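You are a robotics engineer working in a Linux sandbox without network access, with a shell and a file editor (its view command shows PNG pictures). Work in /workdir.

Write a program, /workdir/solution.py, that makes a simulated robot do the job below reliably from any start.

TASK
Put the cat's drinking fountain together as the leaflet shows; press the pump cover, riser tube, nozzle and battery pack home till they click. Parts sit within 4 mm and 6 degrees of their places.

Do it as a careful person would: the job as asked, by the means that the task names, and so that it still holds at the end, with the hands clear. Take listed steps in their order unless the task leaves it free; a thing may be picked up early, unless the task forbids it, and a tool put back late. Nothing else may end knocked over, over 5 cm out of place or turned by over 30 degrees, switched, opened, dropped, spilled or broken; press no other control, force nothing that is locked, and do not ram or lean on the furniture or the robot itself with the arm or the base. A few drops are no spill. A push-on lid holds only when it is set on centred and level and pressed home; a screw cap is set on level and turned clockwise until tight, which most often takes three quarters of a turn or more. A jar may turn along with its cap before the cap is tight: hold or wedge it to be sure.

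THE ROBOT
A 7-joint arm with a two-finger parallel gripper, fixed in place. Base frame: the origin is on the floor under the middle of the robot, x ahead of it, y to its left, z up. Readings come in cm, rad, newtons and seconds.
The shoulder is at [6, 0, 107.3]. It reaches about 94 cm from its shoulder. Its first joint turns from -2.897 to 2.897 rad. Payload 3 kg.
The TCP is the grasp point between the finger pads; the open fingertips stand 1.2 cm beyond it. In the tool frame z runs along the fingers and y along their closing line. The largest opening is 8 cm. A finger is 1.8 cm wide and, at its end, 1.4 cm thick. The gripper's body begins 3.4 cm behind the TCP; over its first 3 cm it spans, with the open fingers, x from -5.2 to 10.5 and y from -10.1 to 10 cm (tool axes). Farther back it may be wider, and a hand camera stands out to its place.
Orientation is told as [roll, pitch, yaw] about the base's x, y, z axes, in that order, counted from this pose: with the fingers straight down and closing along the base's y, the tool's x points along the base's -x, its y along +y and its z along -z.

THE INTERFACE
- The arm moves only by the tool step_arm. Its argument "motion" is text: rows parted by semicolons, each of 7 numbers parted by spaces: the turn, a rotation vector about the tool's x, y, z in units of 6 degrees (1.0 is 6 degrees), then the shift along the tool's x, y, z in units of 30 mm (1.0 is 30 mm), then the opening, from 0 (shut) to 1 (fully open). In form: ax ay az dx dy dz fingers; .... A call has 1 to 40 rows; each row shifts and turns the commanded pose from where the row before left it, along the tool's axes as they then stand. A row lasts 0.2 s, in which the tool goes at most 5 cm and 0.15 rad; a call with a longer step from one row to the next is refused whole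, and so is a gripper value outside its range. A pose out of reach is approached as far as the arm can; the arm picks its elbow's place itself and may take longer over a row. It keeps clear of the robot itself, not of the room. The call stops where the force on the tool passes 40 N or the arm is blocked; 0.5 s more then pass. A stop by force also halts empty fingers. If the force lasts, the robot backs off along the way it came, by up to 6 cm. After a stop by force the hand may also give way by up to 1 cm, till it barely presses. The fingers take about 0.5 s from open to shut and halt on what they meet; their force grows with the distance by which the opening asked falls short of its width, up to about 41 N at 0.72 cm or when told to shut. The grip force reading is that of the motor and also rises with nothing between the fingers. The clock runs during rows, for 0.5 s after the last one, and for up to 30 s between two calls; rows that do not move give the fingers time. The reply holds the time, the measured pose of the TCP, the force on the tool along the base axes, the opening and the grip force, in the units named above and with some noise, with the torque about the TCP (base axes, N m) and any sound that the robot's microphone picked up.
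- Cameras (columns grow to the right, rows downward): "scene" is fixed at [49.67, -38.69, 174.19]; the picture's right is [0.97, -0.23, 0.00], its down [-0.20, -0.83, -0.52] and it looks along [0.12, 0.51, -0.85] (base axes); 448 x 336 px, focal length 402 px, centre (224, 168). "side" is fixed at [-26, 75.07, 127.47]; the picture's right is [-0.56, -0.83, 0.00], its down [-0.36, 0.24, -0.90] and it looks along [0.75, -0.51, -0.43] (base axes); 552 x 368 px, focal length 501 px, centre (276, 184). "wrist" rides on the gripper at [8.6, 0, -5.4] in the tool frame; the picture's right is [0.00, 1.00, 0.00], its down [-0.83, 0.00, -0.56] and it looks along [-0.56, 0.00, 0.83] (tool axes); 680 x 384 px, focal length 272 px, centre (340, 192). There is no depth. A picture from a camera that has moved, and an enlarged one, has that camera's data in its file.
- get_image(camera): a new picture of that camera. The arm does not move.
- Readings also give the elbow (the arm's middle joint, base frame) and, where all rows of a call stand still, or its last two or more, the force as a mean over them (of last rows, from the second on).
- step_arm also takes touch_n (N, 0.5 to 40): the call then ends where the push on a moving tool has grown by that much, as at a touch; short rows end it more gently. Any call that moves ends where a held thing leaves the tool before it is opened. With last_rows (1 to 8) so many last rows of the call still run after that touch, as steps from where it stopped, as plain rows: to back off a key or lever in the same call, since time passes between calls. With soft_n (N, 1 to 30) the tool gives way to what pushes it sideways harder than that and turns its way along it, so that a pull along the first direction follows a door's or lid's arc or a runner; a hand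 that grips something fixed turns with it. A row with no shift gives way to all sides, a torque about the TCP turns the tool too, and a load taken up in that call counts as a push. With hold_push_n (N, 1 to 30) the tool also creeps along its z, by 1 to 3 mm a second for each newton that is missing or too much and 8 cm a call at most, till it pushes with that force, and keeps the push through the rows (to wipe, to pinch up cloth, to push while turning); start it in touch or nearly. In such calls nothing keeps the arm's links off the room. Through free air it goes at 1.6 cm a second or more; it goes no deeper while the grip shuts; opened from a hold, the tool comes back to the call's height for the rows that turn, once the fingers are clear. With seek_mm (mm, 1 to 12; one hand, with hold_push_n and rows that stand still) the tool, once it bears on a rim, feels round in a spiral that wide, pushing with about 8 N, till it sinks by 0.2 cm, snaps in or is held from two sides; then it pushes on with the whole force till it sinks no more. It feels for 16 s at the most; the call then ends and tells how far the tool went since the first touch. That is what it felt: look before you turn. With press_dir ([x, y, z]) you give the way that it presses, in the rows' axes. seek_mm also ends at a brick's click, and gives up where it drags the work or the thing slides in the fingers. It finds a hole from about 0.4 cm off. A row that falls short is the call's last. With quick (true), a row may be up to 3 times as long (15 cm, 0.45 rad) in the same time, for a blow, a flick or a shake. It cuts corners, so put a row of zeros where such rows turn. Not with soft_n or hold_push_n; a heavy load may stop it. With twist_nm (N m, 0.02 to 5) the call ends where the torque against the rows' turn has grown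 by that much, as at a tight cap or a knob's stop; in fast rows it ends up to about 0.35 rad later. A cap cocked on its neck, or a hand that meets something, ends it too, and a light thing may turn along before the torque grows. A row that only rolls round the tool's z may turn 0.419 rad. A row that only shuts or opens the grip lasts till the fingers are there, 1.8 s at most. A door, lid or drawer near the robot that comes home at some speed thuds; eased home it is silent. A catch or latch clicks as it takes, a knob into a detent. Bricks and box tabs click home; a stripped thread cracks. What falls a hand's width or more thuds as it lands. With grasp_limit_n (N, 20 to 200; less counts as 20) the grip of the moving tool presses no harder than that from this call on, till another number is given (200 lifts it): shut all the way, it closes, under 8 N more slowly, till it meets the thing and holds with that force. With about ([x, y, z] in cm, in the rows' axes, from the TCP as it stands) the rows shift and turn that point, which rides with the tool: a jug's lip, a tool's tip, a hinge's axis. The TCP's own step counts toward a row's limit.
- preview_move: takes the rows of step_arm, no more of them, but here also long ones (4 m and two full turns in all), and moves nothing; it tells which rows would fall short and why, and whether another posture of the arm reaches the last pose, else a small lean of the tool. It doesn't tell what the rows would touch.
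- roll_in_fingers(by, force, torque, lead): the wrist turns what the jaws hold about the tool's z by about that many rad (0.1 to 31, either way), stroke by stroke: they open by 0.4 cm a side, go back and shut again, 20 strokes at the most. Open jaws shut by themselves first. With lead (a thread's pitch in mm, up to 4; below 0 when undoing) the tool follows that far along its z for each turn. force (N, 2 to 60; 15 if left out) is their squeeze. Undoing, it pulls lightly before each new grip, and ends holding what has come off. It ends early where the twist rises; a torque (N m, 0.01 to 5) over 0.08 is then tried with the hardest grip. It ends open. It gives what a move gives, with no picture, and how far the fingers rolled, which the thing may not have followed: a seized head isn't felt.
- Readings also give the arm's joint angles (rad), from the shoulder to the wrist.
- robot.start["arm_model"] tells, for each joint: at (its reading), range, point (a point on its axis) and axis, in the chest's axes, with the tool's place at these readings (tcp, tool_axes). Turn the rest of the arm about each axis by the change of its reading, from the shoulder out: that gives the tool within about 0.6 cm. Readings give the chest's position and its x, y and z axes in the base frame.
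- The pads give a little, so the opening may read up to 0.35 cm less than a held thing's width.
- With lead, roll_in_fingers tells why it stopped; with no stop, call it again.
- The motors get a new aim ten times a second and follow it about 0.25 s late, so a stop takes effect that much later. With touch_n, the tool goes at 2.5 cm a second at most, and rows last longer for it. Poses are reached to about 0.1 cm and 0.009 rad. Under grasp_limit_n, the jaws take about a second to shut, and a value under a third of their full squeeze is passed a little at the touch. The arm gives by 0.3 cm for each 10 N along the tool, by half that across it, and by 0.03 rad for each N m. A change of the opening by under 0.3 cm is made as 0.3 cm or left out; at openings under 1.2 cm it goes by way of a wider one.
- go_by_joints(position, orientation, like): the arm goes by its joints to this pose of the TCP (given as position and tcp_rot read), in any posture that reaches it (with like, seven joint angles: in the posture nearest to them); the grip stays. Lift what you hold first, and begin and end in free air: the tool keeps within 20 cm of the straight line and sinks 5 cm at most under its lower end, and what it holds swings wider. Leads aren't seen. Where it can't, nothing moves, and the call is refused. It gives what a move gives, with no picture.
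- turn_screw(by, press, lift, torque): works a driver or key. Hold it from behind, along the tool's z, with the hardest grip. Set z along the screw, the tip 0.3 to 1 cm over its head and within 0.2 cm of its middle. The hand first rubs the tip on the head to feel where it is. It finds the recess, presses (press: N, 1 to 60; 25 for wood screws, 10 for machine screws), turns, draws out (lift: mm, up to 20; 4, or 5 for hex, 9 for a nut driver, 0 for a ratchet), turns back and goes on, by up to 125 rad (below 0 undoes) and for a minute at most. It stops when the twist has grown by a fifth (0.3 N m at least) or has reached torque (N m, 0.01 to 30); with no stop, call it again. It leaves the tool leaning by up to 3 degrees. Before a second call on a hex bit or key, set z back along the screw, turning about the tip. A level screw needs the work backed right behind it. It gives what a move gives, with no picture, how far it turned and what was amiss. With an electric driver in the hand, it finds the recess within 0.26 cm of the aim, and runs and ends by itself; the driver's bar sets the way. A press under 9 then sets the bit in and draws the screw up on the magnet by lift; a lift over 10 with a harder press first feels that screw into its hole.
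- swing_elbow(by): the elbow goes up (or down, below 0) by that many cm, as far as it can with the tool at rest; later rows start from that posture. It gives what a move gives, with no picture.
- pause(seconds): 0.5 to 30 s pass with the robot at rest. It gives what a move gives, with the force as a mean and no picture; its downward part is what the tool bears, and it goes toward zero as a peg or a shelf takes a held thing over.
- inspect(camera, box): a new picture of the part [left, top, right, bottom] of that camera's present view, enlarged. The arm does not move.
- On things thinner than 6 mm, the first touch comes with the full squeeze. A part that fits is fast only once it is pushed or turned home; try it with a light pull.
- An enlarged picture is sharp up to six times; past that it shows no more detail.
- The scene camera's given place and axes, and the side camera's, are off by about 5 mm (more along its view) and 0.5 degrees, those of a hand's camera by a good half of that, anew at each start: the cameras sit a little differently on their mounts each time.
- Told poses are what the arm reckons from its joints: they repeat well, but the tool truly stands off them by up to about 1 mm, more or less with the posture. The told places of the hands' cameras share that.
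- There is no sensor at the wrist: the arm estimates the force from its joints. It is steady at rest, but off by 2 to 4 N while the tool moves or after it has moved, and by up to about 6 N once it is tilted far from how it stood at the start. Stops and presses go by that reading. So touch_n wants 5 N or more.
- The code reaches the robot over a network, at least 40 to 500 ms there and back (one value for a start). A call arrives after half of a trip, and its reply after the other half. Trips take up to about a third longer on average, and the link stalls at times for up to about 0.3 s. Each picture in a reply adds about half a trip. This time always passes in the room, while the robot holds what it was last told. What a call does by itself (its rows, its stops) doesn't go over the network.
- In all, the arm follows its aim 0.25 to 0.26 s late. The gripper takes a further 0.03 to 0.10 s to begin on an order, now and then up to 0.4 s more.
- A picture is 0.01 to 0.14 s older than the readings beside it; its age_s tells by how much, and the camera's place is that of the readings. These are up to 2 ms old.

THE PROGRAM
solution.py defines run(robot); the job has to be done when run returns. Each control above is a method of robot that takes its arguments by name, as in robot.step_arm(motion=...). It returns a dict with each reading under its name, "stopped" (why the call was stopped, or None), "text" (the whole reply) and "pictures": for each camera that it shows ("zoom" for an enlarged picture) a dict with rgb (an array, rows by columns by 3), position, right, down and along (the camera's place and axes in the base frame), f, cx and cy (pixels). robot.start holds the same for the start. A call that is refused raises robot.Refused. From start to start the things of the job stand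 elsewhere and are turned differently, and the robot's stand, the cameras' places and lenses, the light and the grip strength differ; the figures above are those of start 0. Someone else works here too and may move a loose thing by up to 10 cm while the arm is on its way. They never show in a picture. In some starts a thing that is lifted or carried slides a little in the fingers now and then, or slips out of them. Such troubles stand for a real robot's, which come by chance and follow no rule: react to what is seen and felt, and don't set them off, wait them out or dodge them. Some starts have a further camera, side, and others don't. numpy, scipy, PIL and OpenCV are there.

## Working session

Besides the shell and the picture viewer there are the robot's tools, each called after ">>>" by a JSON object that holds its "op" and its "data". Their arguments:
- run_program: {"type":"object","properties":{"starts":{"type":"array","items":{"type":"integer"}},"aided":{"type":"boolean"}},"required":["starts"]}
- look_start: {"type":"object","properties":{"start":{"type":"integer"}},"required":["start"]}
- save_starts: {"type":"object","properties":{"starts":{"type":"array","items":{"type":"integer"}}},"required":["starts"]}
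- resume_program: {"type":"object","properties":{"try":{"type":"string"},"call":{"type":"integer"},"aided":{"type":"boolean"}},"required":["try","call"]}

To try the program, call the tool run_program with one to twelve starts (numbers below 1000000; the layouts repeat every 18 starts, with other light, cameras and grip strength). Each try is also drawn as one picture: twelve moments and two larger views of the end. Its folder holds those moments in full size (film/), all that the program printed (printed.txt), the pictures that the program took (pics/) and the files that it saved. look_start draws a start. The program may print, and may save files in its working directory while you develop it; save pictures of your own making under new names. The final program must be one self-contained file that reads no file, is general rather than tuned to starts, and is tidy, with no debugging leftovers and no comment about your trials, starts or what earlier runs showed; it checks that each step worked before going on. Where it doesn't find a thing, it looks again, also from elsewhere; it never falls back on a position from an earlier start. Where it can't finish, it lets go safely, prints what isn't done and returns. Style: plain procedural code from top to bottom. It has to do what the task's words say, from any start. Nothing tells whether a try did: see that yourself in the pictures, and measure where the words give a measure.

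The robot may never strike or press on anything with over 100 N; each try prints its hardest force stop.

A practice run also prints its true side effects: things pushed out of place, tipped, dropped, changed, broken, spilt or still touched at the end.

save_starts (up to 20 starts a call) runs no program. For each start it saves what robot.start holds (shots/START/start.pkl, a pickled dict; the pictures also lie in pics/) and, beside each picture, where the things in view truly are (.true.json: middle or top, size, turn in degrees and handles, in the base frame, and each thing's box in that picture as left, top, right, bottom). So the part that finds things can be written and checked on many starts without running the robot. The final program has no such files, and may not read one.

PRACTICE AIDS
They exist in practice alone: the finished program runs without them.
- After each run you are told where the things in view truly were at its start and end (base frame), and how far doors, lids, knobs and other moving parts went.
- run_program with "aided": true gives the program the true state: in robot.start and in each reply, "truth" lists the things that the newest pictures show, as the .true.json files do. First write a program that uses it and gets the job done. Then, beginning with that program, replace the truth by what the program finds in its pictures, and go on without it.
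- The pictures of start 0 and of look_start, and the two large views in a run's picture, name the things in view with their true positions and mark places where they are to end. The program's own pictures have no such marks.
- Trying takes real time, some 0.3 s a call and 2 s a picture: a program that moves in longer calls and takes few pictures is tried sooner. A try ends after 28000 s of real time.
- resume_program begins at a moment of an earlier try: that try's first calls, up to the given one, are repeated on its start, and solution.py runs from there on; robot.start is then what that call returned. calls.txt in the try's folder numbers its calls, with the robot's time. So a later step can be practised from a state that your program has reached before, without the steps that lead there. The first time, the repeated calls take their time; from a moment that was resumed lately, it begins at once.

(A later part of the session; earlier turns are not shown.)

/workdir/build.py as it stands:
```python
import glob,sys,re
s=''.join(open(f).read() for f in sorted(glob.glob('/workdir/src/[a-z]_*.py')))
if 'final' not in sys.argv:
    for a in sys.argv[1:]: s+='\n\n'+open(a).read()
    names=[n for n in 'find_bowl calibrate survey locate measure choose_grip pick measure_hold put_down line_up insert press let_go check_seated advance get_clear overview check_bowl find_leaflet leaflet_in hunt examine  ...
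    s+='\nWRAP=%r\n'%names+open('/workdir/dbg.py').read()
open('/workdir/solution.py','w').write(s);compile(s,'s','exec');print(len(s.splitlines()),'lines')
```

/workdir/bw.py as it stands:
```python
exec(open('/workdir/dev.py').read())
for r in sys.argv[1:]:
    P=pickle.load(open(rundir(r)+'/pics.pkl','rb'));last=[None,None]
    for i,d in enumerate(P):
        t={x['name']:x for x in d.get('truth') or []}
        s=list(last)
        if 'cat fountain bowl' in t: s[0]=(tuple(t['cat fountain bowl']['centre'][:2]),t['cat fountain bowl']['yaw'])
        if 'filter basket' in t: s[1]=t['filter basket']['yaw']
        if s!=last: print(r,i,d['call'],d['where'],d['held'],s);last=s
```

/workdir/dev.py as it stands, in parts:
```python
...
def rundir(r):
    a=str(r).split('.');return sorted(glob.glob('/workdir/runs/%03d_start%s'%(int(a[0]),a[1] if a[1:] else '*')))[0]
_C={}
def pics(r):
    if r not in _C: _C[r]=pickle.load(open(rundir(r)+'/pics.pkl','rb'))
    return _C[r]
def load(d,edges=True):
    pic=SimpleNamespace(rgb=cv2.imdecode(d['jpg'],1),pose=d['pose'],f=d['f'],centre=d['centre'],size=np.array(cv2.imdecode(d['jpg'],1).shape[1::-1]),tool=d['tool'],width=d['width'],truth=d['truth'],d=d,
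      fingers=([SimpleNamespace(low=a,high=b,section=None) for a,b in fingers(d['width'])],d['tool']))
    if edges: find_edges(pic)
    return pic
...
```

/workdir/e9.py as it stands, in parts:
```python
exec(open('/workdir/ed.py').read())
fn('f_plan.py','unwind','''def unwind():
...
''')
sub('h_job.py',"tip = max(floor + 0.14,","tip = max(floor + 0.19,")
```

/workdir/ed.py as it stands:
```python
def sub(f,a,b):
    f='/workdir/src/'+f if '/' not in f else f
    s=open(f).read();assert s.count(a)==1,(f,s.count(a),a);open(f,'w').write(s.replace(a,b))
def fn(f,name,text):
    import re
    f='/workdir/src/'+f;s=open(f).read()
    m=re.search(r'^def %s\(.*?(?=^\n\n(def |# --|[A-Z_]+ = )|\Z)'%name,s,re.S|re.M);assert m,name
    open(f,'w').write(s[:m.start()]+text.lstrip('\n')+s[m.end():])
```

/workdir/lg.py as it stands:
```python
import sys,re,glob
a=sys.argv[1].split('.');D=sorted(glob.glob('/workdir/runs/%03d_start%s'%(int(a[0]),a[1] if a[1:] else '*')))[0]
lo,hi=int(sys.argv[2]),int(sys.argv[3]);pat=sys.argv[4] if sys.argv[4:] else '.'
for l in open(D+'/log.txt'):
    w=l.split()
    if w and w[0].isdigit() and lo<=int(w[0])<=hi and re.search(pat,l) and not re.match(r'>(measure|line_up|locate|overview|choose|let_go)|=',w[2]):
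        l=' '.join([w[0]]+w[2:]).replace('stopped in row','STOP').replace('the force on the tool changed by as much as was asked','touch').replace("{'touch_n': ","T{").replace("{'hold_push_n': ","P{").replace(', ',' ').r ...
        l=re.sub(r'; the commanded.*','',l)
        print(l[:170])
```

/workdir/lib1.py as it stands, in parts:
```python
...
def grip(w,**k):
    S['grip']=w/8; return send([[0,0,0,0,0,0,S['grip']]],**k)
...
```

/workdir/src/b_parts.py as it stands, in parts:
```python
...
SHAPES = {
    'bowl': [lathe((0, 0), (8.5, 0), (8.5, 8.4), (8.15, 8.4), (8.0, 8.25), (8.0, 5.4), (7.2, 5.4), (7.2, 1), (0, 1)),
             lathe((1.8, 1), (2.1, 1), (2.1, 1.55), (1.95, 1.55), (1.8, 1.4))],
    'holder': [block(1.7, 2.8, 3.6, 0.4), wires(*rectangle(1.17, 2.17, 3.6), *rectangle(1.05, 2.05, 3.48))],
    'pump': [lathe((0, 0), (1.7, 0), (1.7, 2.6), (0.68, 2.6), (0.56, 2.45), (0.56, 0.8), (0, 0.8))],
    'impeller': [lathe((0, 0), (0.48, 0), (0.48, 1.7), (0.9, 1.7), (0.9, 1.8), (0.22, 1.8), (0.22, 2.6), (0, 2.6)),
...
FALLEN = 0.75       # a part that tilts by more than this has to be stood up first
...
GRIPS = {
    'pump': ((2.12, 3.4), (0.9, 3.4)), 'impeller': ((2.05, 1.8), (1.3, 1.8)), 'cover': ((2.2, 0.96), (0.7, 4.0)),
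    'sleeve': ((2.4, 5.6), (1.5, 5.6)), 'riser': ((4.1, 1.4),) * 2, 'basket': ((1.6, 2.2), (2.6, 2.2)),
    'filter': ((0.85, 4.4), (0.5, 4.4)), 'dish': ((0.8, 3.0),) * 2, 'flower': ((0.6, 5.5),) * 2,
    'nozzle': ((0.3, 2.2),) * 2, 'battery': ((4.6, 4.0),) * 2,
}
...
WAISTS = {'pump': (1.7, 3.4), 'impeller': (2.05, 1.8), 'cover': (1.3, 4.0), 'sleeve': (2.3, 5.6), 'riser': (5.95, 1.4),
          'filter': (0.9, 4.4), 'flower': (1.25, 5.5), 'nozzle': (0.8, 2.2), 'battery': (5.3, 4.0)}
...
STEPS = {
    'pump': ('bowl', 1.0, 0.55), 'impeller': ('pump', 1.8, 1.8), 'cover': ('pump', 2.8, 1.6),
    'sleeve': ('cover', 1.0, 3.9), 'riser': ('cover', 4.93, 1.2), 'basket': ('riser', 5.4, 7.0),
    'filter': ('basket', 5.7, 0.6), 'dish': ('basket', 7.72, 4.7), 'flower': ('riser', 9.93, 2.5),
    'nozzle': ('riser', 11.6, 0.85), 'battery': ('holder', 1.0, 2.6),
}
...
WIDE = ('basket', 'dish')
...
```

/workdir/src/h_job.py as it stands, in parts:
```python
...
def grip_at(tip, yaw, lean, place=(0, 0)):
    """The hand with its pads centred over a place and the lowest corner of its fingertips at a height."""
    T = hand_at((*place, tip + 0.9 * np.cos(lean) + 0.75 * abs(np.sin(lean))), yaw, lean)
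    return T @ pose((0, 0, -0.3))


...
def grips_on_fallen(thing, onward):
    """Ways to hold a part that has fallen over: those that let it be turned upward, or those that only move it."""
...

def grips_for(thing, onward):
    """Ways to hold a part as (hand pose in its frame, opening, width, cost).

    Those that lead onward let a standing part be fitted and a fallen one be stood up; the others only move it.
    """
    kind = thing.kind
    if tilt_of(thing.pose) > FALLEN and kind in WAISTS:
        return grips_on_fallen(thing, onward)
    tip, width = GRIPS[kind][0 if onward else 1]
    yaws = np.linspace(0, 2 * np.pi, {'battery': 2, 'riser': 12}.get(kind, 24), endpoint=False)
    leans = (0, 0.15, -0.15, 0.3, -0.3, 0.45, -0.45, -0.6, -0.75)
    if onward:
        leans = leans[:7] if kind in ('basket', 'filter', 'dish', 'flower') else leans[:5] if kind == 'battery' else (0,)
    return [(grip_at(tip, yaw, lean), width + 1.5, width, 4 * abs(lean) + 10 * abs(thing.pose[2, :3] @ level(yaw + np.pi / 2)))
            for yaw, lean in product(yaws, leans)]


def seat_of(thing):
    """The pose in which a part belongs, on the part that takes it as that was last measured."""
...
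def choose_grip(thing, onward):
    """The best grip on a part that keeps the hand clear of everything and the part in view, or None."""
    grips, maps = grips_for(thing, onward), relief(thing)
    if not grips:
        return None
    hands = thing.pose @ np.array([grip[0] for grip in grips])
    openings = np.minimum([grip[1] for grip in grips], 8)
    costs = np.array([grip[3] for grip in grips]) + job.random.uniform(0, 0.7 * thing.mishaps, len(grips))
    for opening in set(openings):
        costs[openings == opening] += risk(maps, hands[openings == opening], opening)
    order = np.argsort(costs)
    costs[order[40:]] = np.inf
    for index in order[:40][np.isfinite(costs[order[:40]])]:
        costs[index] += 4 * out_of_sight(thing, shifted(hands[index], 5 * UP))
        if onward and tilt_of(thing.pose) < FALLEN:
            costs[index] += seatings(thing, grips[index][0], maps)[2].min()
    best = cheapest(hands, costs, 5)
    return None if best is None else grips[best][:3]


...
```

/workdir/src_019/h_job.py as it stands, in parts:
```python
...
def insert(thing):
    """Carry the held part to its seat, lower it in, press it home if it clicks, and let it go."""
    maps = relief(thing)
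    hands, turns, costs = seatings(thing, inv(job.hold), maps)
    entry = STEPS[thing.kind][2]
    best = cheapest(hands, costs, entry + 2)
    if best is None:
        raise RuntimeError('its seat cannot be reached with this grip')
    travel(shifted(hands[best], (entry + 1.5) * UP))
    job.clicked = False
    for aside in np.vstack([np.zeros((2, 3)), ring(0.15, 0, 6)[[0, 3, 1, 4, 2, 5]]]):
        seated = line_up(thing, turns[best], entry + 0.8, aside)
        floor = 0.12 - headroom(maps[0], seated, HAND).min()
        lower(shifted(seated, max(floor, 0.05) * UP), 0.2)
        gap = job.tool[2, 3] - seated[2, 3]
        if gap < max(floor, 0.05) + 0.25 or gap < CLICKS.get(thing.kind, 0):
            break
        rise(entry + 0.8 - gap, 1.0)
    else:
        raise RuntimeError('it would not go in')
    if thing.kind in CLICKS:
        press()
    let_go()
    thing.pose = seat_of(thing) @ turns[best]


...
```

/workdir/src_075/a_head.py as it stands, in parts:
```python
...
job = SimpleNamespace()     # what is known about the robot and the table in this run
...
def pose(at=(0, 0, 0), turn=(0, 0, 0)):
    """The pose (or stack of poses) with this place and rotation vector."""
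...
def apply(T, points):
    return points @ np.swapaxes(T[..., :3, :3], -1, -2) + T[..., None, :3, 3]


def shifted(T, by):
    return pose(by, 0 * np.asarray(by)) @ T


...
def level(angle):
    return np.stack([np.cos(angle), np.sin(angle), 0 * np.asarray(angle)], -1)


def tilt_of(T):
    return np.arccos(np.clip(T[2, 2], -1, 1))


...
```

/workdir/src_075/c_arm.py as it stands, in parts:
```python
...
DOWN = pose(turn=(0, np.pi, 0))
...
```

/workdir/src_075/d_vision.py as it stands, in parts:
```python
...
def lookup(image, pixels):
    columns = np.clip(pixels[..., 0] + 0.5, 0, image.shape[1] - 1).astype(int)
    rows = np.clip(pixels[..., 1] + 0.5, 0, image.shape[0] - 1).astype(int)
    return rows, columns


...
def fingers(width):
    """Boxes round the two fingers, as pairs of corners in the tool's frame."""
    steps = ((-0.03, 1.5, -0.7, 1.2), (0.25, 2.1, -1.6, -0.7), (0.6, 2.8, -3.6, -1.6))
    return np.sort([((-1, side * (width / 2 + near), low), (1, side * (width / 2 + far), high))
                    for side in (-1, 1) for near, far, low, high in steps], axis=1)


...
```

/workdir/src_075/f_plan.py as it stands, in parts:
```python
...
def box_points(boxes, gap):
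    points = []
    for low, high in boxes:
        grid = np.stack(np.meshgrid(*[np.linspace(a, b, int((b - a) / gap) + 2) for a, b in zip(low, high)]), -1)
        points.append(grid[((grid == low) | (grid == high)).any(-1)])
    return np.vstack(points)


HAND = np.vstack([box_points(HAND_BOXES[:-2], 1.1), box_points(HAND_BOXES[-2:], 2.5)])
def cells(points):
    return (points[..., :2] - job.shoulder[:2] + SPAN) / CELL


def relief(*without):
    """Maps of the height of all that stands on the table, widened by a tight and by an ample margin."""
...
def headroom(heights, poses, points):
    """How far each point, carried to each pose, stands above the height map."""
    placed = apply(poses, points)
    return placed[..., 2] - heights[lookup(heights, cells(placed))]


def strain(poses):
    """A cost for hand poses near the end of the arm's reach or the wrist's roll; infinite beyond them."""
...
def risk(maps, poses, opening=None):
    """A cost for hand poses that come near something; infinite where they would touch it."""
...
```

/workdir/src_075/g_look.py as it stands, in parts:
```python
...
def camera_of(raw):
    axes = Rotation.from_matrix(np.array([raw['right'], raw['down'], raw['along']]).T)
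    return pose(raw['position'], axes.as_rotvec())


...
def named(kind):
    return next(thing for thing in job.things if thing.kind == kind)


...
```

View /workdir/runs/081_start51/film.png

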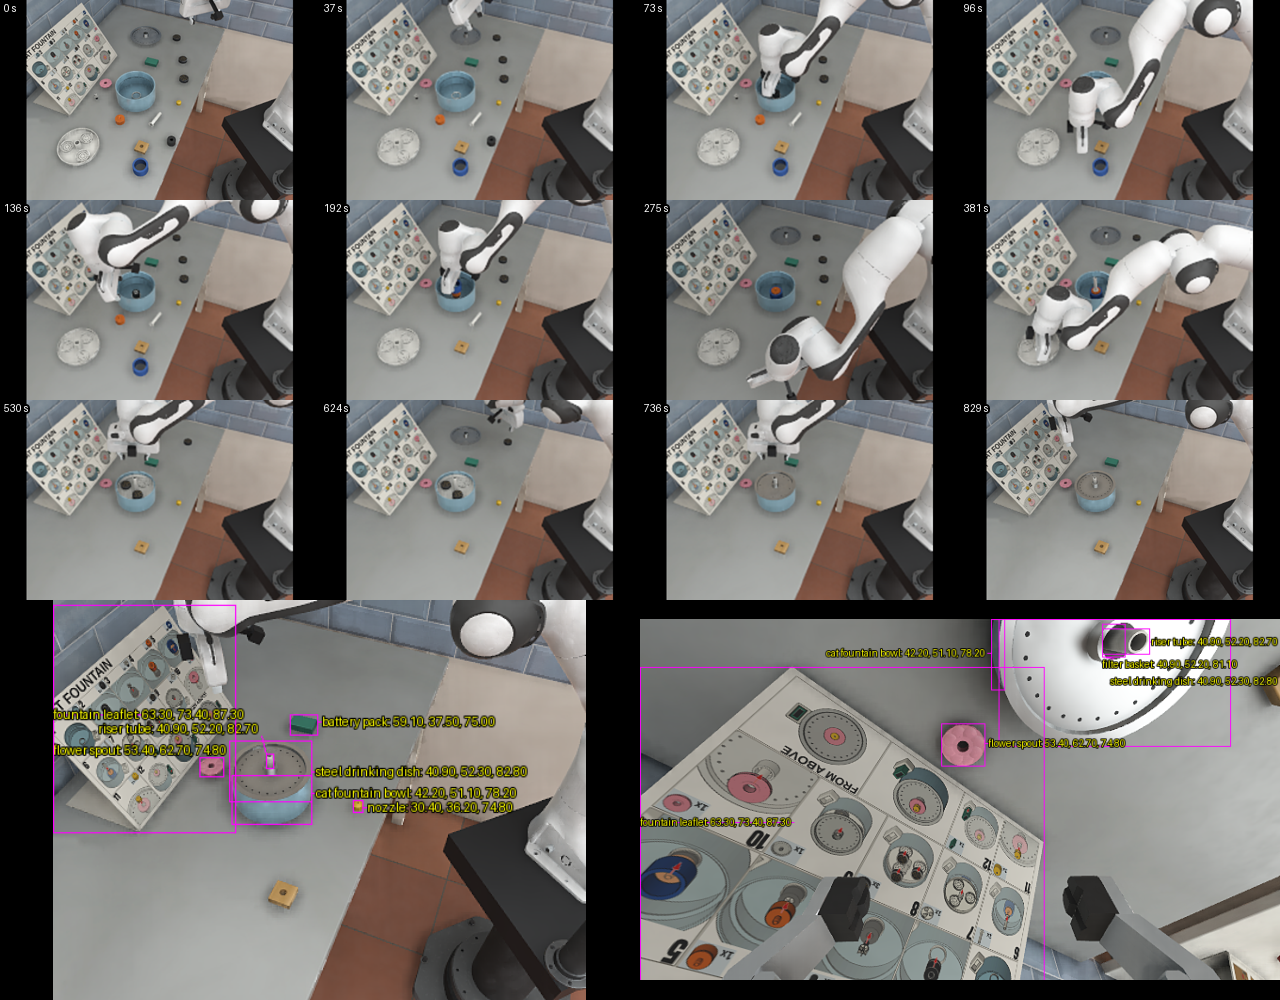

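```bash
cd /workdir && grep -H -A3 ">advance flower" runs/075_start33/log.txt runs/07*_start15/log.txt| grep grip\ | cut -c1-170; python3 bw.py 75.33 70.15 | grep -v "basket \[" | head; cat > t_rg.py <<'E'
exec(open('dev.py').read())
for r in ('81.51','75.33','70.15'):
  P=pickle.load(open(rundir(r)+'/pics.pkl','rb'));d=[p for p in P if p['fits'] and p['fits'][-1]['kind']=='flower'][0]
  job.shoulder=np.array([6,0,107.3]);job.table=d['table'];job.leaflet=d['leaflet'];job.held=None
  job.things=[SimpleNamespace(kind=k,pose=T,fitted=f,mishaps=0) for k,T,f in d['things']];b=named('flower');b.pose=d['fits'][-1]['T']
  print(r,b.pose[:3,3].round(2), apply(inv(job.leaflet),b.pose[None,:3,3]),named('bowl').pose[:3,3])
  maps=relief(b);out=[]
  for yaw in np.arange(0,2*np.pi,.05):
    leans=np.arange(-.8,.5,.05);hands=np.array([b.pose@grip_at(.6,yaw,l) for l in leans])
    H=headroom(maps[0],hands,HAND);hh=H.min(1);hf=headroom(maps[0],hands,box_points(fingers(7),.6)).min(1);st=np.isfinite(strain(hands))
    out+=[(round(min(a,f),2),round(yaw,2),round(l,2),HAND[h.argmin()].round(1).tolist()) for a,f,l,s,h in zip(hh,hf,leans,st,H) if s]
  for o in sorted(out)[::-1][:6]: print(o)
E
python3 t_rg.py
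```

```text
runs/075_start33/log.txt- 542  801.7  >choose_grip flower
runs/075_start33/log.txt- 543  801.7  grip True ([53.53, 62.56, 76.02, 0.11, -0.28, 0.0, 3.53], (7.0, 5.5))
runs/075_start33/log.txt- 591  885.6  >choose_grip flower
runs/075_start33/log.txt- 592  885.6  grip True ([23.57, 64.7, 75.86, 0.0, -0.0, 0.0, 0.45], (7.0, 5.5))
runs/070_start15/log.txt- 471  586.8  >choose_grip flower
runs/070_start15/log.txt- 472  586.8  grip True ([53.49, 62.34, 75.89, 0.11, -0.28, 0.0, 3.53], (7.0, 5.5))
75.33 0 3 find_bowl/overview None [((42.2, 51.1), -38.0), -24.0]
70.15 0 3 find_bowl/overview None [((42.2, 51.1), -38.0), -24.0]
81.51 [53.43 62.74 74.  ] [[ 0.844 -4.577  0.002]] [40.875 52.329 74.002]
(np.float64(2.27), np.float64(4.35), np.float64(-0.3), [9.9, 0.5, -5.3])
(np.float64(1.26), np.float64(4.4), np.float64(-0.3), [-2.0, -10.2, -8.9])
(np.float64(0.74), np.float64(4.4), np.float64(-0.25), [9.9, 1.4, -5.3])
(np.float64(0.74), np.float64(4.35), np.float64(-0.25), [9.9, 1.4, -5.3])
(np.float64(0.74), np.float64(4.3), np.float64(-0.25), [9.9, 0.5, -5.3])
(np.float64(0.74), np.float64(4.25), np.float64(-0.25), [9.9, 0.5, -5.3])
75.33 [53.55 62.65 74.06] [[ 0.188 -4.899  0.056]] [40.926 52.189 74.056]
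(np.float64(2.31), np.float64(4.35), np.float64(-0.3), [-2.0, -8.1, -10.0])
(np.float64(1.85), np.float64(4.4), np.float64(-0.25), [9.9, 1.4, -5.3])
(np.float64(1.85), np.float64(4.35), np.float64(-0.25), [9.9, 0.5, -5.3])
(np.float64(1.43), np.float64(3.35), np.float64(-0.3), [2.0, -10.2, -3.4])
(np.float64(1.36), np.float64(4.45), np.float64(-0.25), [2.0, 10.2, -3.4])
(np.float64(1.36), np.float64(3.4), np.float64(-0.25), [2.0, -10.2, -3.4])
70.15 [53.51 62.42 73.93] [[ 1.006 -4.581 -0.074]] [40.977 52.005 73.926]
(np.float64(2.27), np.float64(4.35), np.float64(-0.3), [9.9, 1.4, -5.3])
(np.float64(1.36), np.float64(3.4), np.float64(-0.25), [2.0, -10.2, -3.4])
(np.float64(1.26), np.float64(4.4), np.float64(-0.3), [-2.0, -9.1, -8.9])
(np.float64(0.95), np.float64(4.45), np.float64(-0.25), [10.9, 1.4, -6.4])
(np.float64(0.95), np.float64(4.4), np.float64(-0.25), [10.9, 1.4, -6.4])
(np.float64(0.74), np.float64(4.35), np.float64(-0.25), [9.9, 1.4, -5.3])
```

```bash
cd /workdir && cat t_pd.py | cut -c1-260; cat dev.py | cut -c1-200; grep -h "no longer where" -l runs/0[5-8]*/printed.txt | wc -l; cat st_q.py | head -30 | cut -c1-220
```

```text
exec(open('dev.py').read())
def state(r,i):
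    P=pics(r);d=P[i]
    job.shoulder=np.array([6,0,107.3]);job.table=d['table'];job.middle=d['middle'];job.leaflet=d['leaflet'];job.tool=job.aim=d['tool']
    job.things=[SimpleNamespace(kind=k,pose=T,fitted=f,width=2,mishaps=0) for k,T,f in d['things']]
    job.held=[t for t in job.things if t.kind==d['held'] and not t.fitted][0] if d['held'] else None
    job.hold=inv(d['tool'])@d['fits'][0]['T'];job.toward=bearing(job.middle);job.opening=0;job.random=np.random.default_rng(0)
    job.views=[]
    for e in P:
        if e['where'].startswith('survey'):
            p=load(e,False);find_colours(p);job.views.append(SimpleNamespace(pose=p.pose,f=p.f,centre=p.centre,size=p.size,table=p.masks['table']))
if __name__=='__main__':
  for r,i,w in (('63.8',42,1.4),('63.17',96,4)):
    state(r,i);thing=job.held;thing.width=w
    maps, radius, rest = relief(thing), LOOKS[thing.kind][2], rest_for(thing.kind, job.hold)
    spots = np.array([on_table(r, job.toward + a) for r in np.arange(34, 68, 3.0) for a in np.arange(-1.5, 1.5, 3.5 / r)])
    rings = spots[:, None] + np.vstack([ring(r, 0, 16) for r in np.arange(0.5, radius + 3, 1.0)])
    free = (maps[1][lookup(maps[1], cells(rings))].max(1) == 0) & (bare(rings[:, -16:]).mean(1) > 0.9)
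    spots = spots[free & (norm(spots - named('bowl').pose[:3, 3], axis=1) > 20)]
    print(len(spots),'tilt',tilt_of(rest))
    h=pose((0,0,job.table))@rest@inv(job.hold)
    print('hand',h,'body',apply(h,HAND)[:,2].min()-job.table,'fing',apply(h,box_points(fingers(w+1.5),.6))[:,2].min()-job.table,apply(h,box_points(fingers(2),.6))[:,2].min()-job.table)
import glob,pickle,sys,time
for f in sorted(glob.glob('/workdir/src/[a-z]_*.py')): exec(compile(open(f).read(),f,'exec'))
from PIL import Image
NAMES={'cat fountain bowl':'bowl','fountain pump':'pump','impeller':'impeller','pump cover':'cover','foam sleeve':'sleeve','riser tube':'riser','filter basket':'basket','carbon filter':'filter','steel
def old(f,c=np.zeros(6),w=None):
    d=pickle.load(open(f,'rb'));p=d['pic'];tool=np.eye(4);tool[:3,:3]=d['R'];tool[:3,3]=d['p']
    A=np.array([p['right'],p['down'],p['along']]).T;A=Rotation.from_matrix(A).as_matrix()
    T=np.eye(4);T[:3,:3]=Rotation.from_rotvec(d['R']@c[3:6]).as_matrix()@A;T[:3,3]=p['position']+d['R']@c[:3]
    w=d.get('w',8) if w is None else w
    pic=SimpleNamespace(rgb=p['rgb'],pose=T,f=p['f'],centre=np.array([p['cx'],p['cy']])-.5,tool=tool,width=w,fingers=([SimpleNamespace(low=a,high=b,section=None) for a,b in fingers(w)],tool),truth=d.g
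    find_edges(pic);return pic
def overlay(pic,things,edges=False,sc=1,text=None):
    im=cv2.resize(pic.rgb,None,fx=sc,fy=sc,interpolation=cv2.INTER_CUBIC).copy()
    if edges:
        for u,v in pic.edges.data[:,:2]: im[int(np.clip((v+.5)*sc,0,im.shape[0]-1)),int(np.clip((u+.5)*sc,0,im.shape[1]-1))]=(0,255,255)
    for k,(sh,T) in enumerate(things):
        pts,_=shown(pic,sh,T,[t for j,t in enumerate(things) if j!=k])
        for u,v in project(pic,apply(T,pts)): cv2.circle(im,(int(((u+.5)*sc-.5)*16),int(((v+.5)*sc-.5)*16)),14,(255,0,0),-1,cv2.LINE_AA,4)
    if text: cv2.putText(im,text,(3,14),0,.5,(255,255,0),1)
    return im
def sheet(ims,out,cols=3,sc=1.):
    h,w=ims[0].shape[:2];ims=[cv2.resize(i,(int(w*sc),int(h*sc)),interpolation=cv2.INTER_AREA) for i in ims]
    while len(ims)%cols: ims.append(ims[0]*0)
    Image.fromarray(np.vstack([np.hstack(ims[i:i+cols]) for i in range(0,len(ims),cols)])).save(out)
def bowl_truth(t):
    b=[x for x in t if x['name']=='cat fountain bowl'][0];y=np.radians(b['yaw']);return np.array([*b['centre'][:2],74])-1.8*level(y),y
np.set_printoptions(precision=3,suppress=True,linewidth=170)
def rundir(r):
    a=str(r).split('.');return sorted(glob.glob('/workdir/runs/%03d_start%s'%(int(a[0]),a[1] if a[1:] else '*')))[0]
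_C={}
def pics(r):
    if r not in _C: _C[r]=pickle.load(open(rundir(r)+'/pics.pkl','rb'))
    return _C[r]
def load(d,edges=True):
    pic=SimpleNamespace(rgb=cv2.imdecode(d['jpg'],1),pose=d['pose'],f=d['f'],centre=d['centre'],size=np.array(cv2.imdecode(d['jpg'],1).shape[1::-1]),tool=d['tool'],width=d['width'],truth=d['truth'],d=
      fingers=([SimpleNamespace(low=a,high=b,section=None) for a,b in fingers(d['width'])],d['tool']))
    if edges: find_edges(pic)
    return pic
import json
def rawpics(r):
    out=[]
    for f in sorted(x for x in glob.glob(rundir(r)+'/pics/*.png') if '/000_' not in x and ('wrist' in x or 'zoom' in x)): out.append(f)
    return out
def loadraw(f,r,w=8):
    j=json.load(open(f[:-3]+'json'));j0=json.load(open('/workdir/start0/pics/000_wrist.json'))
    mount=inv(pose((40.18,-14.36,107.59),(0,0,.002))@DOWN)@camera_of(j0);T=camera_of(j);tool=T@inv(mount)
    pic=SimpleNamespace(rgb=cv2.imread(f)[...,::-1].copy(),pose=T,f=j['f'],centre=np.array([j['cx'],j['cy']])-.5,size=np.array(cv2.imread(f).shape[1::-1]),tool=tool,width=w,fingers=([SimpleNamespace(l
    find_edges(pic);return pic
def true_start(n):
    t={}
    for f in glob.glob('/workdir/shots/%d/pics/*.true.json'%n):
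        j=json.load(open(f));j=j if isinstance(j,list) else j.get('things',j)
        for x in j: t[(x['name'],tuple(x.get('centre') or x.get('middle')))]=x
    return list(t.values())
9
exec(open('/workdir/dev.py').read())
import collections
Q=collections.defaultdict(list)
for r in sys.argv[1:]:
  for D in sorted(glob.glob('/workdir/runs/%03d_*'%int(r))):
    try: P=pickle.load(open(D+'/pics.pkl','rb'))
    except Exception: continue
    for i,p in enumerate(P):
        if 'line_up' in p['where'] and len(p['fits'])>1:
            f=p['fits'][-1]
            if f['kind']!=p['held']: Q[(p['held'],f['kind'])].append((round(f['q'],2),round(norm((f['T']-f['T0'])[:2,3]),2),D[-11:].strip('/s')+':%d'%i))
for k,v in Q.items():
    v=[x for x in v if 'start21' not in x[2] or k[0]!='battery']
    q=np.array([x[0] for x in v]);d=np.array([x[1] for x in v])
    print(k,len(v),'q',np.percentile(q,[0,10,50,100]),'d',np.percentile(d,[50,90,100]),sorted(v)[:3])
```

```bash
cd /workdir && cat > e10.py <<'E'
exec(open('/workdir/ed.py').read())
fn('h_job.py','grips_for','''
def grips_for(thing, onward, fineness=1):
    """Ways to hold a part as (hand pose in its frame, opening, width, cost).

    Those that lead onward let a standing part be fitted and a fallen one be stood up; the others only move it.
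    """
    kind = thing.kind
    if tilt_of(thing.pose) > FALLEN and kind in WAISTS:
        return grips_on_fallen(thing, onward)
    tip, width = GRIPS[kind][0 if onward else 1]
    yaws = np.linspace(0, 2 * np.pi, {'battery': 2, 'riser': 12}.get(kind, 24 * fineness), endpoint=False)
    leans = np.linspace(-0.75, 0.45, 8 * fineness + 1)
    if onward:
        leans = leans[abs(leans) < (0.46 if kind in (*WIDE, 'filter', 'flower') else 0.31 if kind == 'battery' else 0.01)]
    return [(grip_at(tip, yaw, lean), width + 1.5, width, 4 * abs(lean) + 10 * abs(thing.pose[2, :3] @ level(yaw + np.pi / 2)))
            for yaw, lean in product(yaws, leans)]
''')
sub('h_job.py','''    grips, maps = grips_for(thing, onward), relief(thing)
    if not grips:
        return None
    hands = thing.pose @ np.array([grip[0] for grip in grips])
    openings = np.minimum([grip[1] for grip in grips], 8)
    costs = np.array([grip[3] for grip in grips]) + job.random.uniform(0, 0.7 * thing.mishaps, len(grips))
    for opening in set(openings):
        costs[openings == opening] += risk(maps, hands[openings == opening], opening)
''','''    maps = relief(thing)
    for fineness in (1, 3):
        grips = grips_for(thing, onward, fineness)
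        if not grips:
            return None
        hands = thing.pose @ np.array([grip[0] for grip in grips])
        openings = np.minimum([grip[1] for grip in grips], 8)
        costs = np.array([grip[3] for grip in grips]) + job.random.uniform(0, 0.7 * thing.mishaps, len(grips))
        for opening in set(openings):
            costs[openings == opening] += risk(maps, hands[openings == opening], opening)
        if np.isfinite(costs).sum() > 3:
            break
''')
E
python3 e10.py && cat > t_mc.py <<'E'
exec(open('dev.py').read())
import collections
def cheapest(h,c,l=0):
    i=np.argmin(c);return i if np.isfinite(c[i]) else None
RUNS=['81.54','81.55','75.38','75.39']+['78.%d'%i for i in range(40,48)]+['81.%d'%i for i in range(48,54)]
rng=np.random.default_rng(int(sys.argv[1]));N=int(sys.argv[2]);out=[]
def setup(L):
    P=pics(RUNS[L]);d=[p for p in P if p['where'].startswith('locate')][0];_C.clear()
    job.shoulder=np.array([6,0,107.3]);job.table=d['table'];job.leaflet=d['leaflet'];job.held=None;job.random=rng;job.mount=MOUNT
    job.things=[SimpleNamespace(kind=k,pose=T,fitted=f,mishaps=0) for k,T,f in d['things']]
MOUNT=inv(pose((40.18,-14.36,107.59),(0,0,.002))@DOWN)@camera_of(json.load(open('/workdir/start0/pics/000_wrist.json')))
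def feas(t): return 'onward' if choose_grip(t,True) else 'move' if choose_grip(t,False) else 'none'
def clear(t):
    m=relief(t)[0];p=apply(t.pose,SHAPES[t.kind][0].points);return not m[lookup(m,cells(p))].any()
if __name__=='__main__':
  for L in range(int(sys.argv[3]),18,2):
    setup(L);row=[]
    for t in [t for t in job.things if t.kind in STEPS]:
        if t.pose is None: continue
        T0=t.pose;f0=feas(t);res=collections.Counter();k=0
        while sum(res.values())<N and k<40:
            k+=1;t.pose=shifted(T0,rng.uniform(4,10)*level(rng.uniform(0,7)))
            if not clear(t) or norm((t.pose[:3,3]-job.shoulder)[:2])<30: continue
            f=feas(t);res[f]+=1
            out.append((L,t.kind,f,t.pose,[(o.kind,o.pose,o.fitted) for o in job.things],job.leaflet,job.table))
        row.append('%s:%s%s'%(t.kind,'' if f0=='onward' else f0,'(%d none)'%res['none'] if res['none'] else ''))
        t.pose=seat_of(t);t.fitted=True
    print(L,' '.join(r for r in row if not r.endswith(':')),flush=True)
  pickle.dump(out,open('tmp/mc%s.pkl'%sys.argv[3],'wb'))
E
(OMP_NUM_THREADS=1 timeout 560 python3 t_mc.py 0 3 0 > tmp/mc0.txt 2>&1 & OMP_NUM_THREADS=1 timeout 560 python3 t_mc.py 1 3 1 > tmp/mc1.txt 2>&1; wait); cat tmp/mc0.txt tmp/mc1.txt
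```

```text
0 
2 riser:move battery:(1 none)
4 battery:move(2 none)
6 battery:move
8 riser:move
10 nozzle:move(1 none) battery:move
12 dish:(1 none) battery:move
14 impeller:(1 none) filter:(3 none)
16 riser:move
1 dish:(1 none) nozzle:(1 none)
3 dish:(1 none) battery:move
5 riser:move
7 
9 impeller:move
11 riser:move flower:(1 none)
13 impeller:(1 none) dish:(3 none) battery:move
15 impeller:move riser:move basket:(1 none)
17 dish:(1 none)
```

```bash
cd /workdir && n=$(grep -m1 "! the hand met" runs/081_start53/log.txt | awk '{print $1}'); python3 lg.py 81.53 $((n-10)) $((n+36)) | sed -e 's/ Q .*//' | grep -v ">pose_in" | awk '!/step [0-9]+ \[.* w (7\.9|8\.0)/' | cut -c1-170 | head -30;  n=$(grep -m1 "! it does not" runs/081_start53/log.txt | awk '{print $1}'); python3 lg.py 81.53 $((n-9)) $((n+30)) | sed -e 's/ Q .*//' | grep -v ">pose_in" | awk '!/step [0-9]+ \[.* w (7\.9|8\.0)/' | cut -c1-170 | head -30; python3 bw.py 81.50
```

```text
121 fit#30 sleeve q0.86 d [ 0.03 -0.13 0 ] [0 0 0.] ERR [0.02 0.02 0.08] tilt 0.0/0
121 >advance sleeve
122 grip True ([12.82 75.62 77.68 0.0 -0.0 0.0 0.09] (7.1 5.6))
122 >pick sleeve
123 step 4 [12.77 75.63 82.76] [0.005 -0.002 1.573] F [0.7 0.5 -0.2] w 7.06 0.0
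124 step 1 [12.91 75.58 82.53] [-0.004 0.003 1.571] F [-0.1 0.1 0.7] w 7.06 0.0
125 fit#31 sleeve q0.83 d [0 0 0.] [ 0 0 -0.] ERR [0.02 0.02 0.08] tilt 0.0/0
126 step 1 [12.9 75.6 80.52] [-0.002 0.003 1.571] F [0.5 0.7 -1.0] w 7.06 0.0
127 step 6 T{7} [12.89 75.63 78.51] [0.0 0.003 1.571] F [-0.3 0.8 0.6] w 7.06 0.1 STOP 6: touch
128 step 2 T{7} [12.88 75.68 78.49] [0.0 0.003 1.571] F [0.2 -0.5 0.3] w 7.06 0.1 STOP 2: touch
128 ! the hand met something on its way down
128 ! the hand met something on its way down
128 >get_clear
130 >check_bowl
135 fit#32 bowl q0.62 d [-0.09 0.01 0 ] [ 0 0 0.] ERR [-0.05 0.09 0.08] tilt 0.0/0
144 fit#35 bowl q0.68 d [ 0.05 -0.03 0 ] [0 0 0.] ERR [0.0 0.06 0.08] tilt 0.0/0
144 >examine sleeve
154 fit#38 sleeve q0.14 d [1.13 0.82 2.65] [ 124.5 5.6 -124.8] ERR [4.75 -2.41 1.03] tilt 89.9/0
154 >hunt sleeve
163 >colour_peaks sleeve
163 peaks [[ 6.82 78.62 74.78]
163 >examine sleeve
332 step 24 [26.07 47.5 90.47] [-0.004 0.141 0.629] F [0.1 0.2 -0.3] w 4.25 42.8
333 step 14 T{8} [26.08 47.54 83.81] [0.002 0.15 0.621] F [0.8 -1.1 -2.1] w 4.25 42.9
334 fit#74 filter q0.55 d [-0.11 0 0 ] [0 0.2 0 ] ERR [0.05 -0.01 0.1] tilt 0.4/0
334 fit#74 basket q0.56 d [ 0.02 0.04 0 ] [0 0 -0.2] ERR [0.07 0.04 0.08] tilt 0.0/0
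335 step 1 [26.07 47.44 83.13] [-0.004 0.141 0.619] F [0.1 -0.5 1.3] w 4.25 43.3
335 >bring_home filter
336 step 7 T{6} [26.06 47.51 81.86] [-0.004 0.141 0.619] F [1.8 -1.2 1.7] w 4.25 42.4
337 step 1 [26.09 47.5 81.76] [-0.004 0.141 0.619] F [1.0 -1.4 0.1] w 5.54 0.0
338 step 3 [26.03 47.51 84.24] [-0.004 0.141 0.619] F [2.2 0.2 -0.9] w 5.54 0.1
339 step 2 [26.04 47.45 88.3] [-0.004 0.141 0.619] F [-1.5 0.5 -1.3] w 5.54 0.0
339 >check_seated filter
341 fit#75 filter q0.42 d [-0.22 -0.25 0.62] [ 0.2 -1.6 0 ] ERR [-0.29 -0.21 0.59] tilt 1.6/0
341 ! it does not seem to sit home
341 ! it does not seem to sit home
341 >get_clear
343 >check_bowl
346 fit#76 bowl q0.68 d [-0.1 -0.02 0 ] [0 0 0.] ERR [-0.06 0.06 0.08] tilt 0.0/0
355 fit#79 bowl q0.65 d [ 0.05 -0.01 0 ] [ 0 0 -0.] ERR [-0.01 0.04 0.08] tilt 0.0/0
355 >examine filter
364 fit#82 filter q0.54 d [ 0.31 0.31 -0.63] [ 0.2 -0.3 0 ] ERR [0.01 0.1 -0.04] tilt 0.3/0
364 >confirm filter
368 fit#84 filter q0.81 d [ 0.19 0.19 0 ] [0 0 0.] ERR [0.04 0.04 0.08] tilt 0.0/0
368 >advance filter
369 grip True ([41.17 43.48 76.22 0.02 0.15 -0.0 -0.11] (5.9 4.4))
81.50 0 3 find_bowl/overview None [((17.7, 59.9), 86.0), 27.0]
81.50 50 240 advance/check_seated None [((17.8, 59.9), 86.0), 27.0]
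81.50 59 274 advance/insert/line_up/measure_hold basket [((17.8, 59.9), 86.0), -34.0]
81.50 73 341 advance/check_seated None [((17.8, 59.9), 86.0), -35.0]
81.50 81 371 advance/insert/line_up/measure_hold filter [((17.8, 59.9), 86.0), -34.0]
81.50 90 412 advance/check_seated None [((17.7, 59.9), 86.0), -37.0]
```

```bash
cd /workdir && cat > t_dy.py <<'E'
exec(open('/workdir/dev.py').read())
import os,re
rows=[]
for D in sorted(glob.glob('/workdir/runs/*/pics.pkl')):
    r=os.path.basename(os.path.dirname(D))
    if int(r[:3])<57: continue
    try: P=pickle.load(open(D,'rb'))
    except Exception: continue
    L=open(os.path.dirname(D)+'/log.txt').read().split('\n')
    idx=[i for i,d in enumerate(P) if d['held']=='dish' and 'line_up' in d['where'] and d['truth']]
    if not idx: continue
    i=idx[0]
    while i+1 in idx: i+=1
    def tr(j,n):
        for d in P[j::-1]:
            for x in d['truth'] or []:
                if x['name']==n: return x
    a=[tr(i,n) for n in('steel drinking dish','filter basket','cat fountain bowl')];b=[tr(i+1,n) for n in('steel drinking dish','filter basket','cat fountain bowl')]
    seg=[l for l in L if l[:4].strip().isdigit() and P[i]['call']<int(l[:4])<P[i+1]['call'] and ' step ' in l]
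    seek=any('seek_mm' in l for l in seg);touch=sum('touch_n' in l for l in seg)
    off=np.array(a[0]['centre'][:2])-a[1]['centre'][:2]
    rows.append((r,seek,touch,(a[0]['yaw']-a[1]['yaw'])%120,b[0]['yaw']-a[0]['yaw'],b[1]['yaw']-a[1]['yaw'],b[2]['yaw']-a[2]['yaw'],round(norm(off),1),tilt_of(P[i]['tool']@DOWN)))
pickle.dump(rows,open('tmp/dy.pkl','wb'))
for x in sorted(rows,key=lambda x:x[3]%30): print(x[0][:3]+'.'+x[0][9:],'SEEK' if x[1] else '    ',x[2],'rel%%30=%2d'%(x[3]%30),'d dish %d basket %d bowl %d'%x[4:7],'off',x[7],'lean %.2f'%x[8])
y=np.radians([x[3] for x in rows]);s=np.array([x[1] for x in rows],float);s-=s.mean()
print([(n,round(abs((s*np.exp(1j*n*y)).sum()),1)) for n in (6,12,18,24,30,36)])
E
python3 t_dy.py
```

```text
057.0 SEEK 2 rel%30= 0 d dish -1 basket -1 bowl 0 off 0.0 lean 0.45
057.11      1 rel%30= 0 d dish 0 basket 0 bowl 0 off 0.1 lean 0.15
073.22 SEEK 2 rel%30= 0 d dish 0 basket 0 bowl 0 off 0.2 lean 0.46
074.34      2 rel%30= 0 d dish 0 basket 0 bowl 0 off 0.1 lean 0.30
057.6      2 rel%30= 1 d dish 1 basket 0 bowl 0 off 0.1 lean 0.45
073.18 SEEK 2 rel%30= 1 d dish -1 basket 1 bowl 0 off 0.0 lean 0.46
072.21 SEEK 2 rel%30= 2 d dish -1 basket 2 bowl 3 off 0.1 lean 0.45
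073.21 SEEK 2 rel%30= 2 d dish -1 basket 0 bowl 0 off 0.1 lean 0.45
075.36      1 rel%30= 2 d dish -1 basket 0 bowl 0 off 0.0 lean 0.46
078.42      1 rel%30= 2 d dish 0 basket 0 bowl 0 off 0.1 lean 0.45
081.54 SEEK 2 rel%30= 2 d dish 0 basket -1 bowl -2 off 0.1 lean 0.45
057.4      2 rel%30= 4 d dish -1 basket 0 bowl 0 off 0.1 lean 0.45
063.9      1 rel%30= 4 d dish 0 basket 0 bowl 0 off 0.1 lean 0.15
072.27      1 rel%30= 4 d dish 0 basket 0 bowl 0 off 0.0 lean 0.15
078.45      1 rel%30= 4 d dish 0 basket 0 bowl 0 off 0.1 lean 0.15
057.7      2 rel%30= 5 d dish 1 basket 0 bowl 0 off 0.0 lean 0.00
078.43 SEEK 2 rel%30= 6 d dish -6 basket 1 bowl -2 off 0.1 lean 0.00
078.46      1 rel%30= 6 d dish 0 basket 0 bowl 0 off 0.1 lean 0.15
073.25      1 rel%30= 7 d dish 0 basket 0 bowl 0 off 0.1 lean 0.00
081.55      1 rel%30= 9 d dish 0 basket 0 bowl 0 off 0.1 lean 0.45
074.32      1 rel%30=10 d dish 0 basket 0 bowl 0 off 0.0 lean 0.15
078.41      1 rel%30=10 d dish 0 basket 0 bowl 0 off 0.1 lean 0.15
075.32 SEEK 2 rel%30=11 d dish -1 basket 0 bowl 0 off 0.1 lean 0.00
075.33 SEEK 2 rel%30=11 d dish 4 basket 0 bowl 0 off 0.1 lean 0.45
063.17      1 rel%30=12 d dish 0 basket 0 bowl 0 off 0.0 lean 0.46
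081.51 SEEK 2 rel%30=12 d dish 1 basket 0 bowl 0 off 0.2 lean 0.46
081.53 SEEK 2 rel%30=12 d dish 0 basket 0 bowl 0 off 0.1 lean 0.45
070.15      1 rel%30=13 d dish -1 basket 0 bowl 0 off 0.1 lean 0.45
074.35 SEEK 2 rel%30=13 d dish -2 basket 1 bowl 0 off 0.0 lean 0.45
081.49 SEEK 2 rel%30=13 d dish 0 basket 0 bowl 0 off 0.0 lean 0.45
057.2      2 rel%30=14 d dish 32 basket 0 bowl -1 off 0.1 lean 0.01
073.20      1 rel%30=14 d dish 0 basket 0 bowl 0 off 0.0 lean 0.00
074.31      1 rel%30=14 d dish 0 basket 0 bowl 0 off 0.0 lean 0.45
075.38 SEEK 1 rel%30=14 d dish 1 basket 3 bowl -3 off 0.1 lean 0.00
072.29      2 rel%30=15 d dish 0 basket 1 bowl 0 off 0.1 lean 0.15
078.47 SEEK 2 rel%30=15 d dish 10 basket 2 bowl 0 off 0.2 lean 0.15
073.24      1 rel%30=17 d dish 0 basket 0 bowl 0 off 0.1 lean 0.30
057.3 SEEK 2 rel%30=18 d dish 4 basket 4 bowl 0 off 0.2 lean 0.45
075.39 SEEK 2 rel%30=18 d dish -3 basket 0 bowl 0 off 0.1 lean 0.45
070.10      1 rel%30=20 d dish 0 basket 1 bowl 0 off 0.1 lean 0.15
078.40 SEEK 2 rel%30=20 d dish -3 basket 0 bowl 0 off 0.1 lean 0.45
063.10 SEEK 2 rel%30=21 d dish -1 basket 0 bowl 0 off 0.1 lean 0.30
063.14      1 rel%30=21 d dish 0 basket 0 bowl 0 off 0.2 lean 0.00
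072.8      1 rel%30=21 d dish 0 basket 0 bowl 0 off 0.1 lean 0.15
074.28      1 rel%30=21 d dish 0 basket 0 bowl 0 off 0.0 lean 0.15
063.8      2 rel%30=23 d dish 1 basket 0 bowl 0 off 0.0 lean 0.15
074.26      1 rel%30=23 d dish 0 basket 0 bowl 0 off 0.0 lean 0.15
073.19      1 rel%30=24 d dish 0 basket 0 bowl 0 off 0.0 lean 0.45
075.37 SEEK 2 rel%30=24 d dish 0 basket 0 bowl 0 off 0.1 lean 0.46
063.12 SEEK 2 rel%30=25 d dish 1 basket 0 bowl 0 off 0.1 lean 0.45
081.50 SEEK 2 rel%30=25 d dish -4 basket -3 bowl 0 off 0.1 lean 0.00
057.5      2 rel%30=26 d dish 4 basket 0 bowl 0 off 0.1 lean 0.15
070.16      1 rel%30=26 d dish 0 basket 0 bowl 0 off 0.1 lean 0.30
072.16      1 rel%30=26 d dish 0 basket 0 bowl 0 off 0.1 lean 0.30
074.30      1 rel%30=26 d dish 1 basket 0 bowl 0 off 0.1 lean 0.45
081.48      2 rel%30=26 d dish 1 basket 0 bowl 0 off 0.0 lean 0.45
081.52      1 rel%30=26 d dish 0 basket 0 bowl 0 off 0.1 lean 0.30
072.17 SEEK 2 rel%30=27 d dish 0 basket 1 bowl 0 off 0.1 lean 0.45
078.44      1 rel%30=27 d dish 0 basket 0 bowl 0 off 0.0 lean 0.15
072.1 SEEK 2 rel%30=28 d dish 2 basket 1 bowl 0 off 0.1 lean 0.45
072.13      1 rel%30=29 d dish 0 basket 0 bowl 0 off 0.1 lean 0.44
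073.23      1 rel%30=29 d dish 0 basket 0 bowl 0 off 0.1 lean 0.16
[(6, np.float64(3.1)), (12, np.float64(2.6)), (18, np.float64(2.3)), (24, np.float64(3.6)), (30, np.float64(2.7)), (36, np.float64(3.7))]
```

```bash
cd /workdir && python3 build.py
```

```text
1818 lines
```

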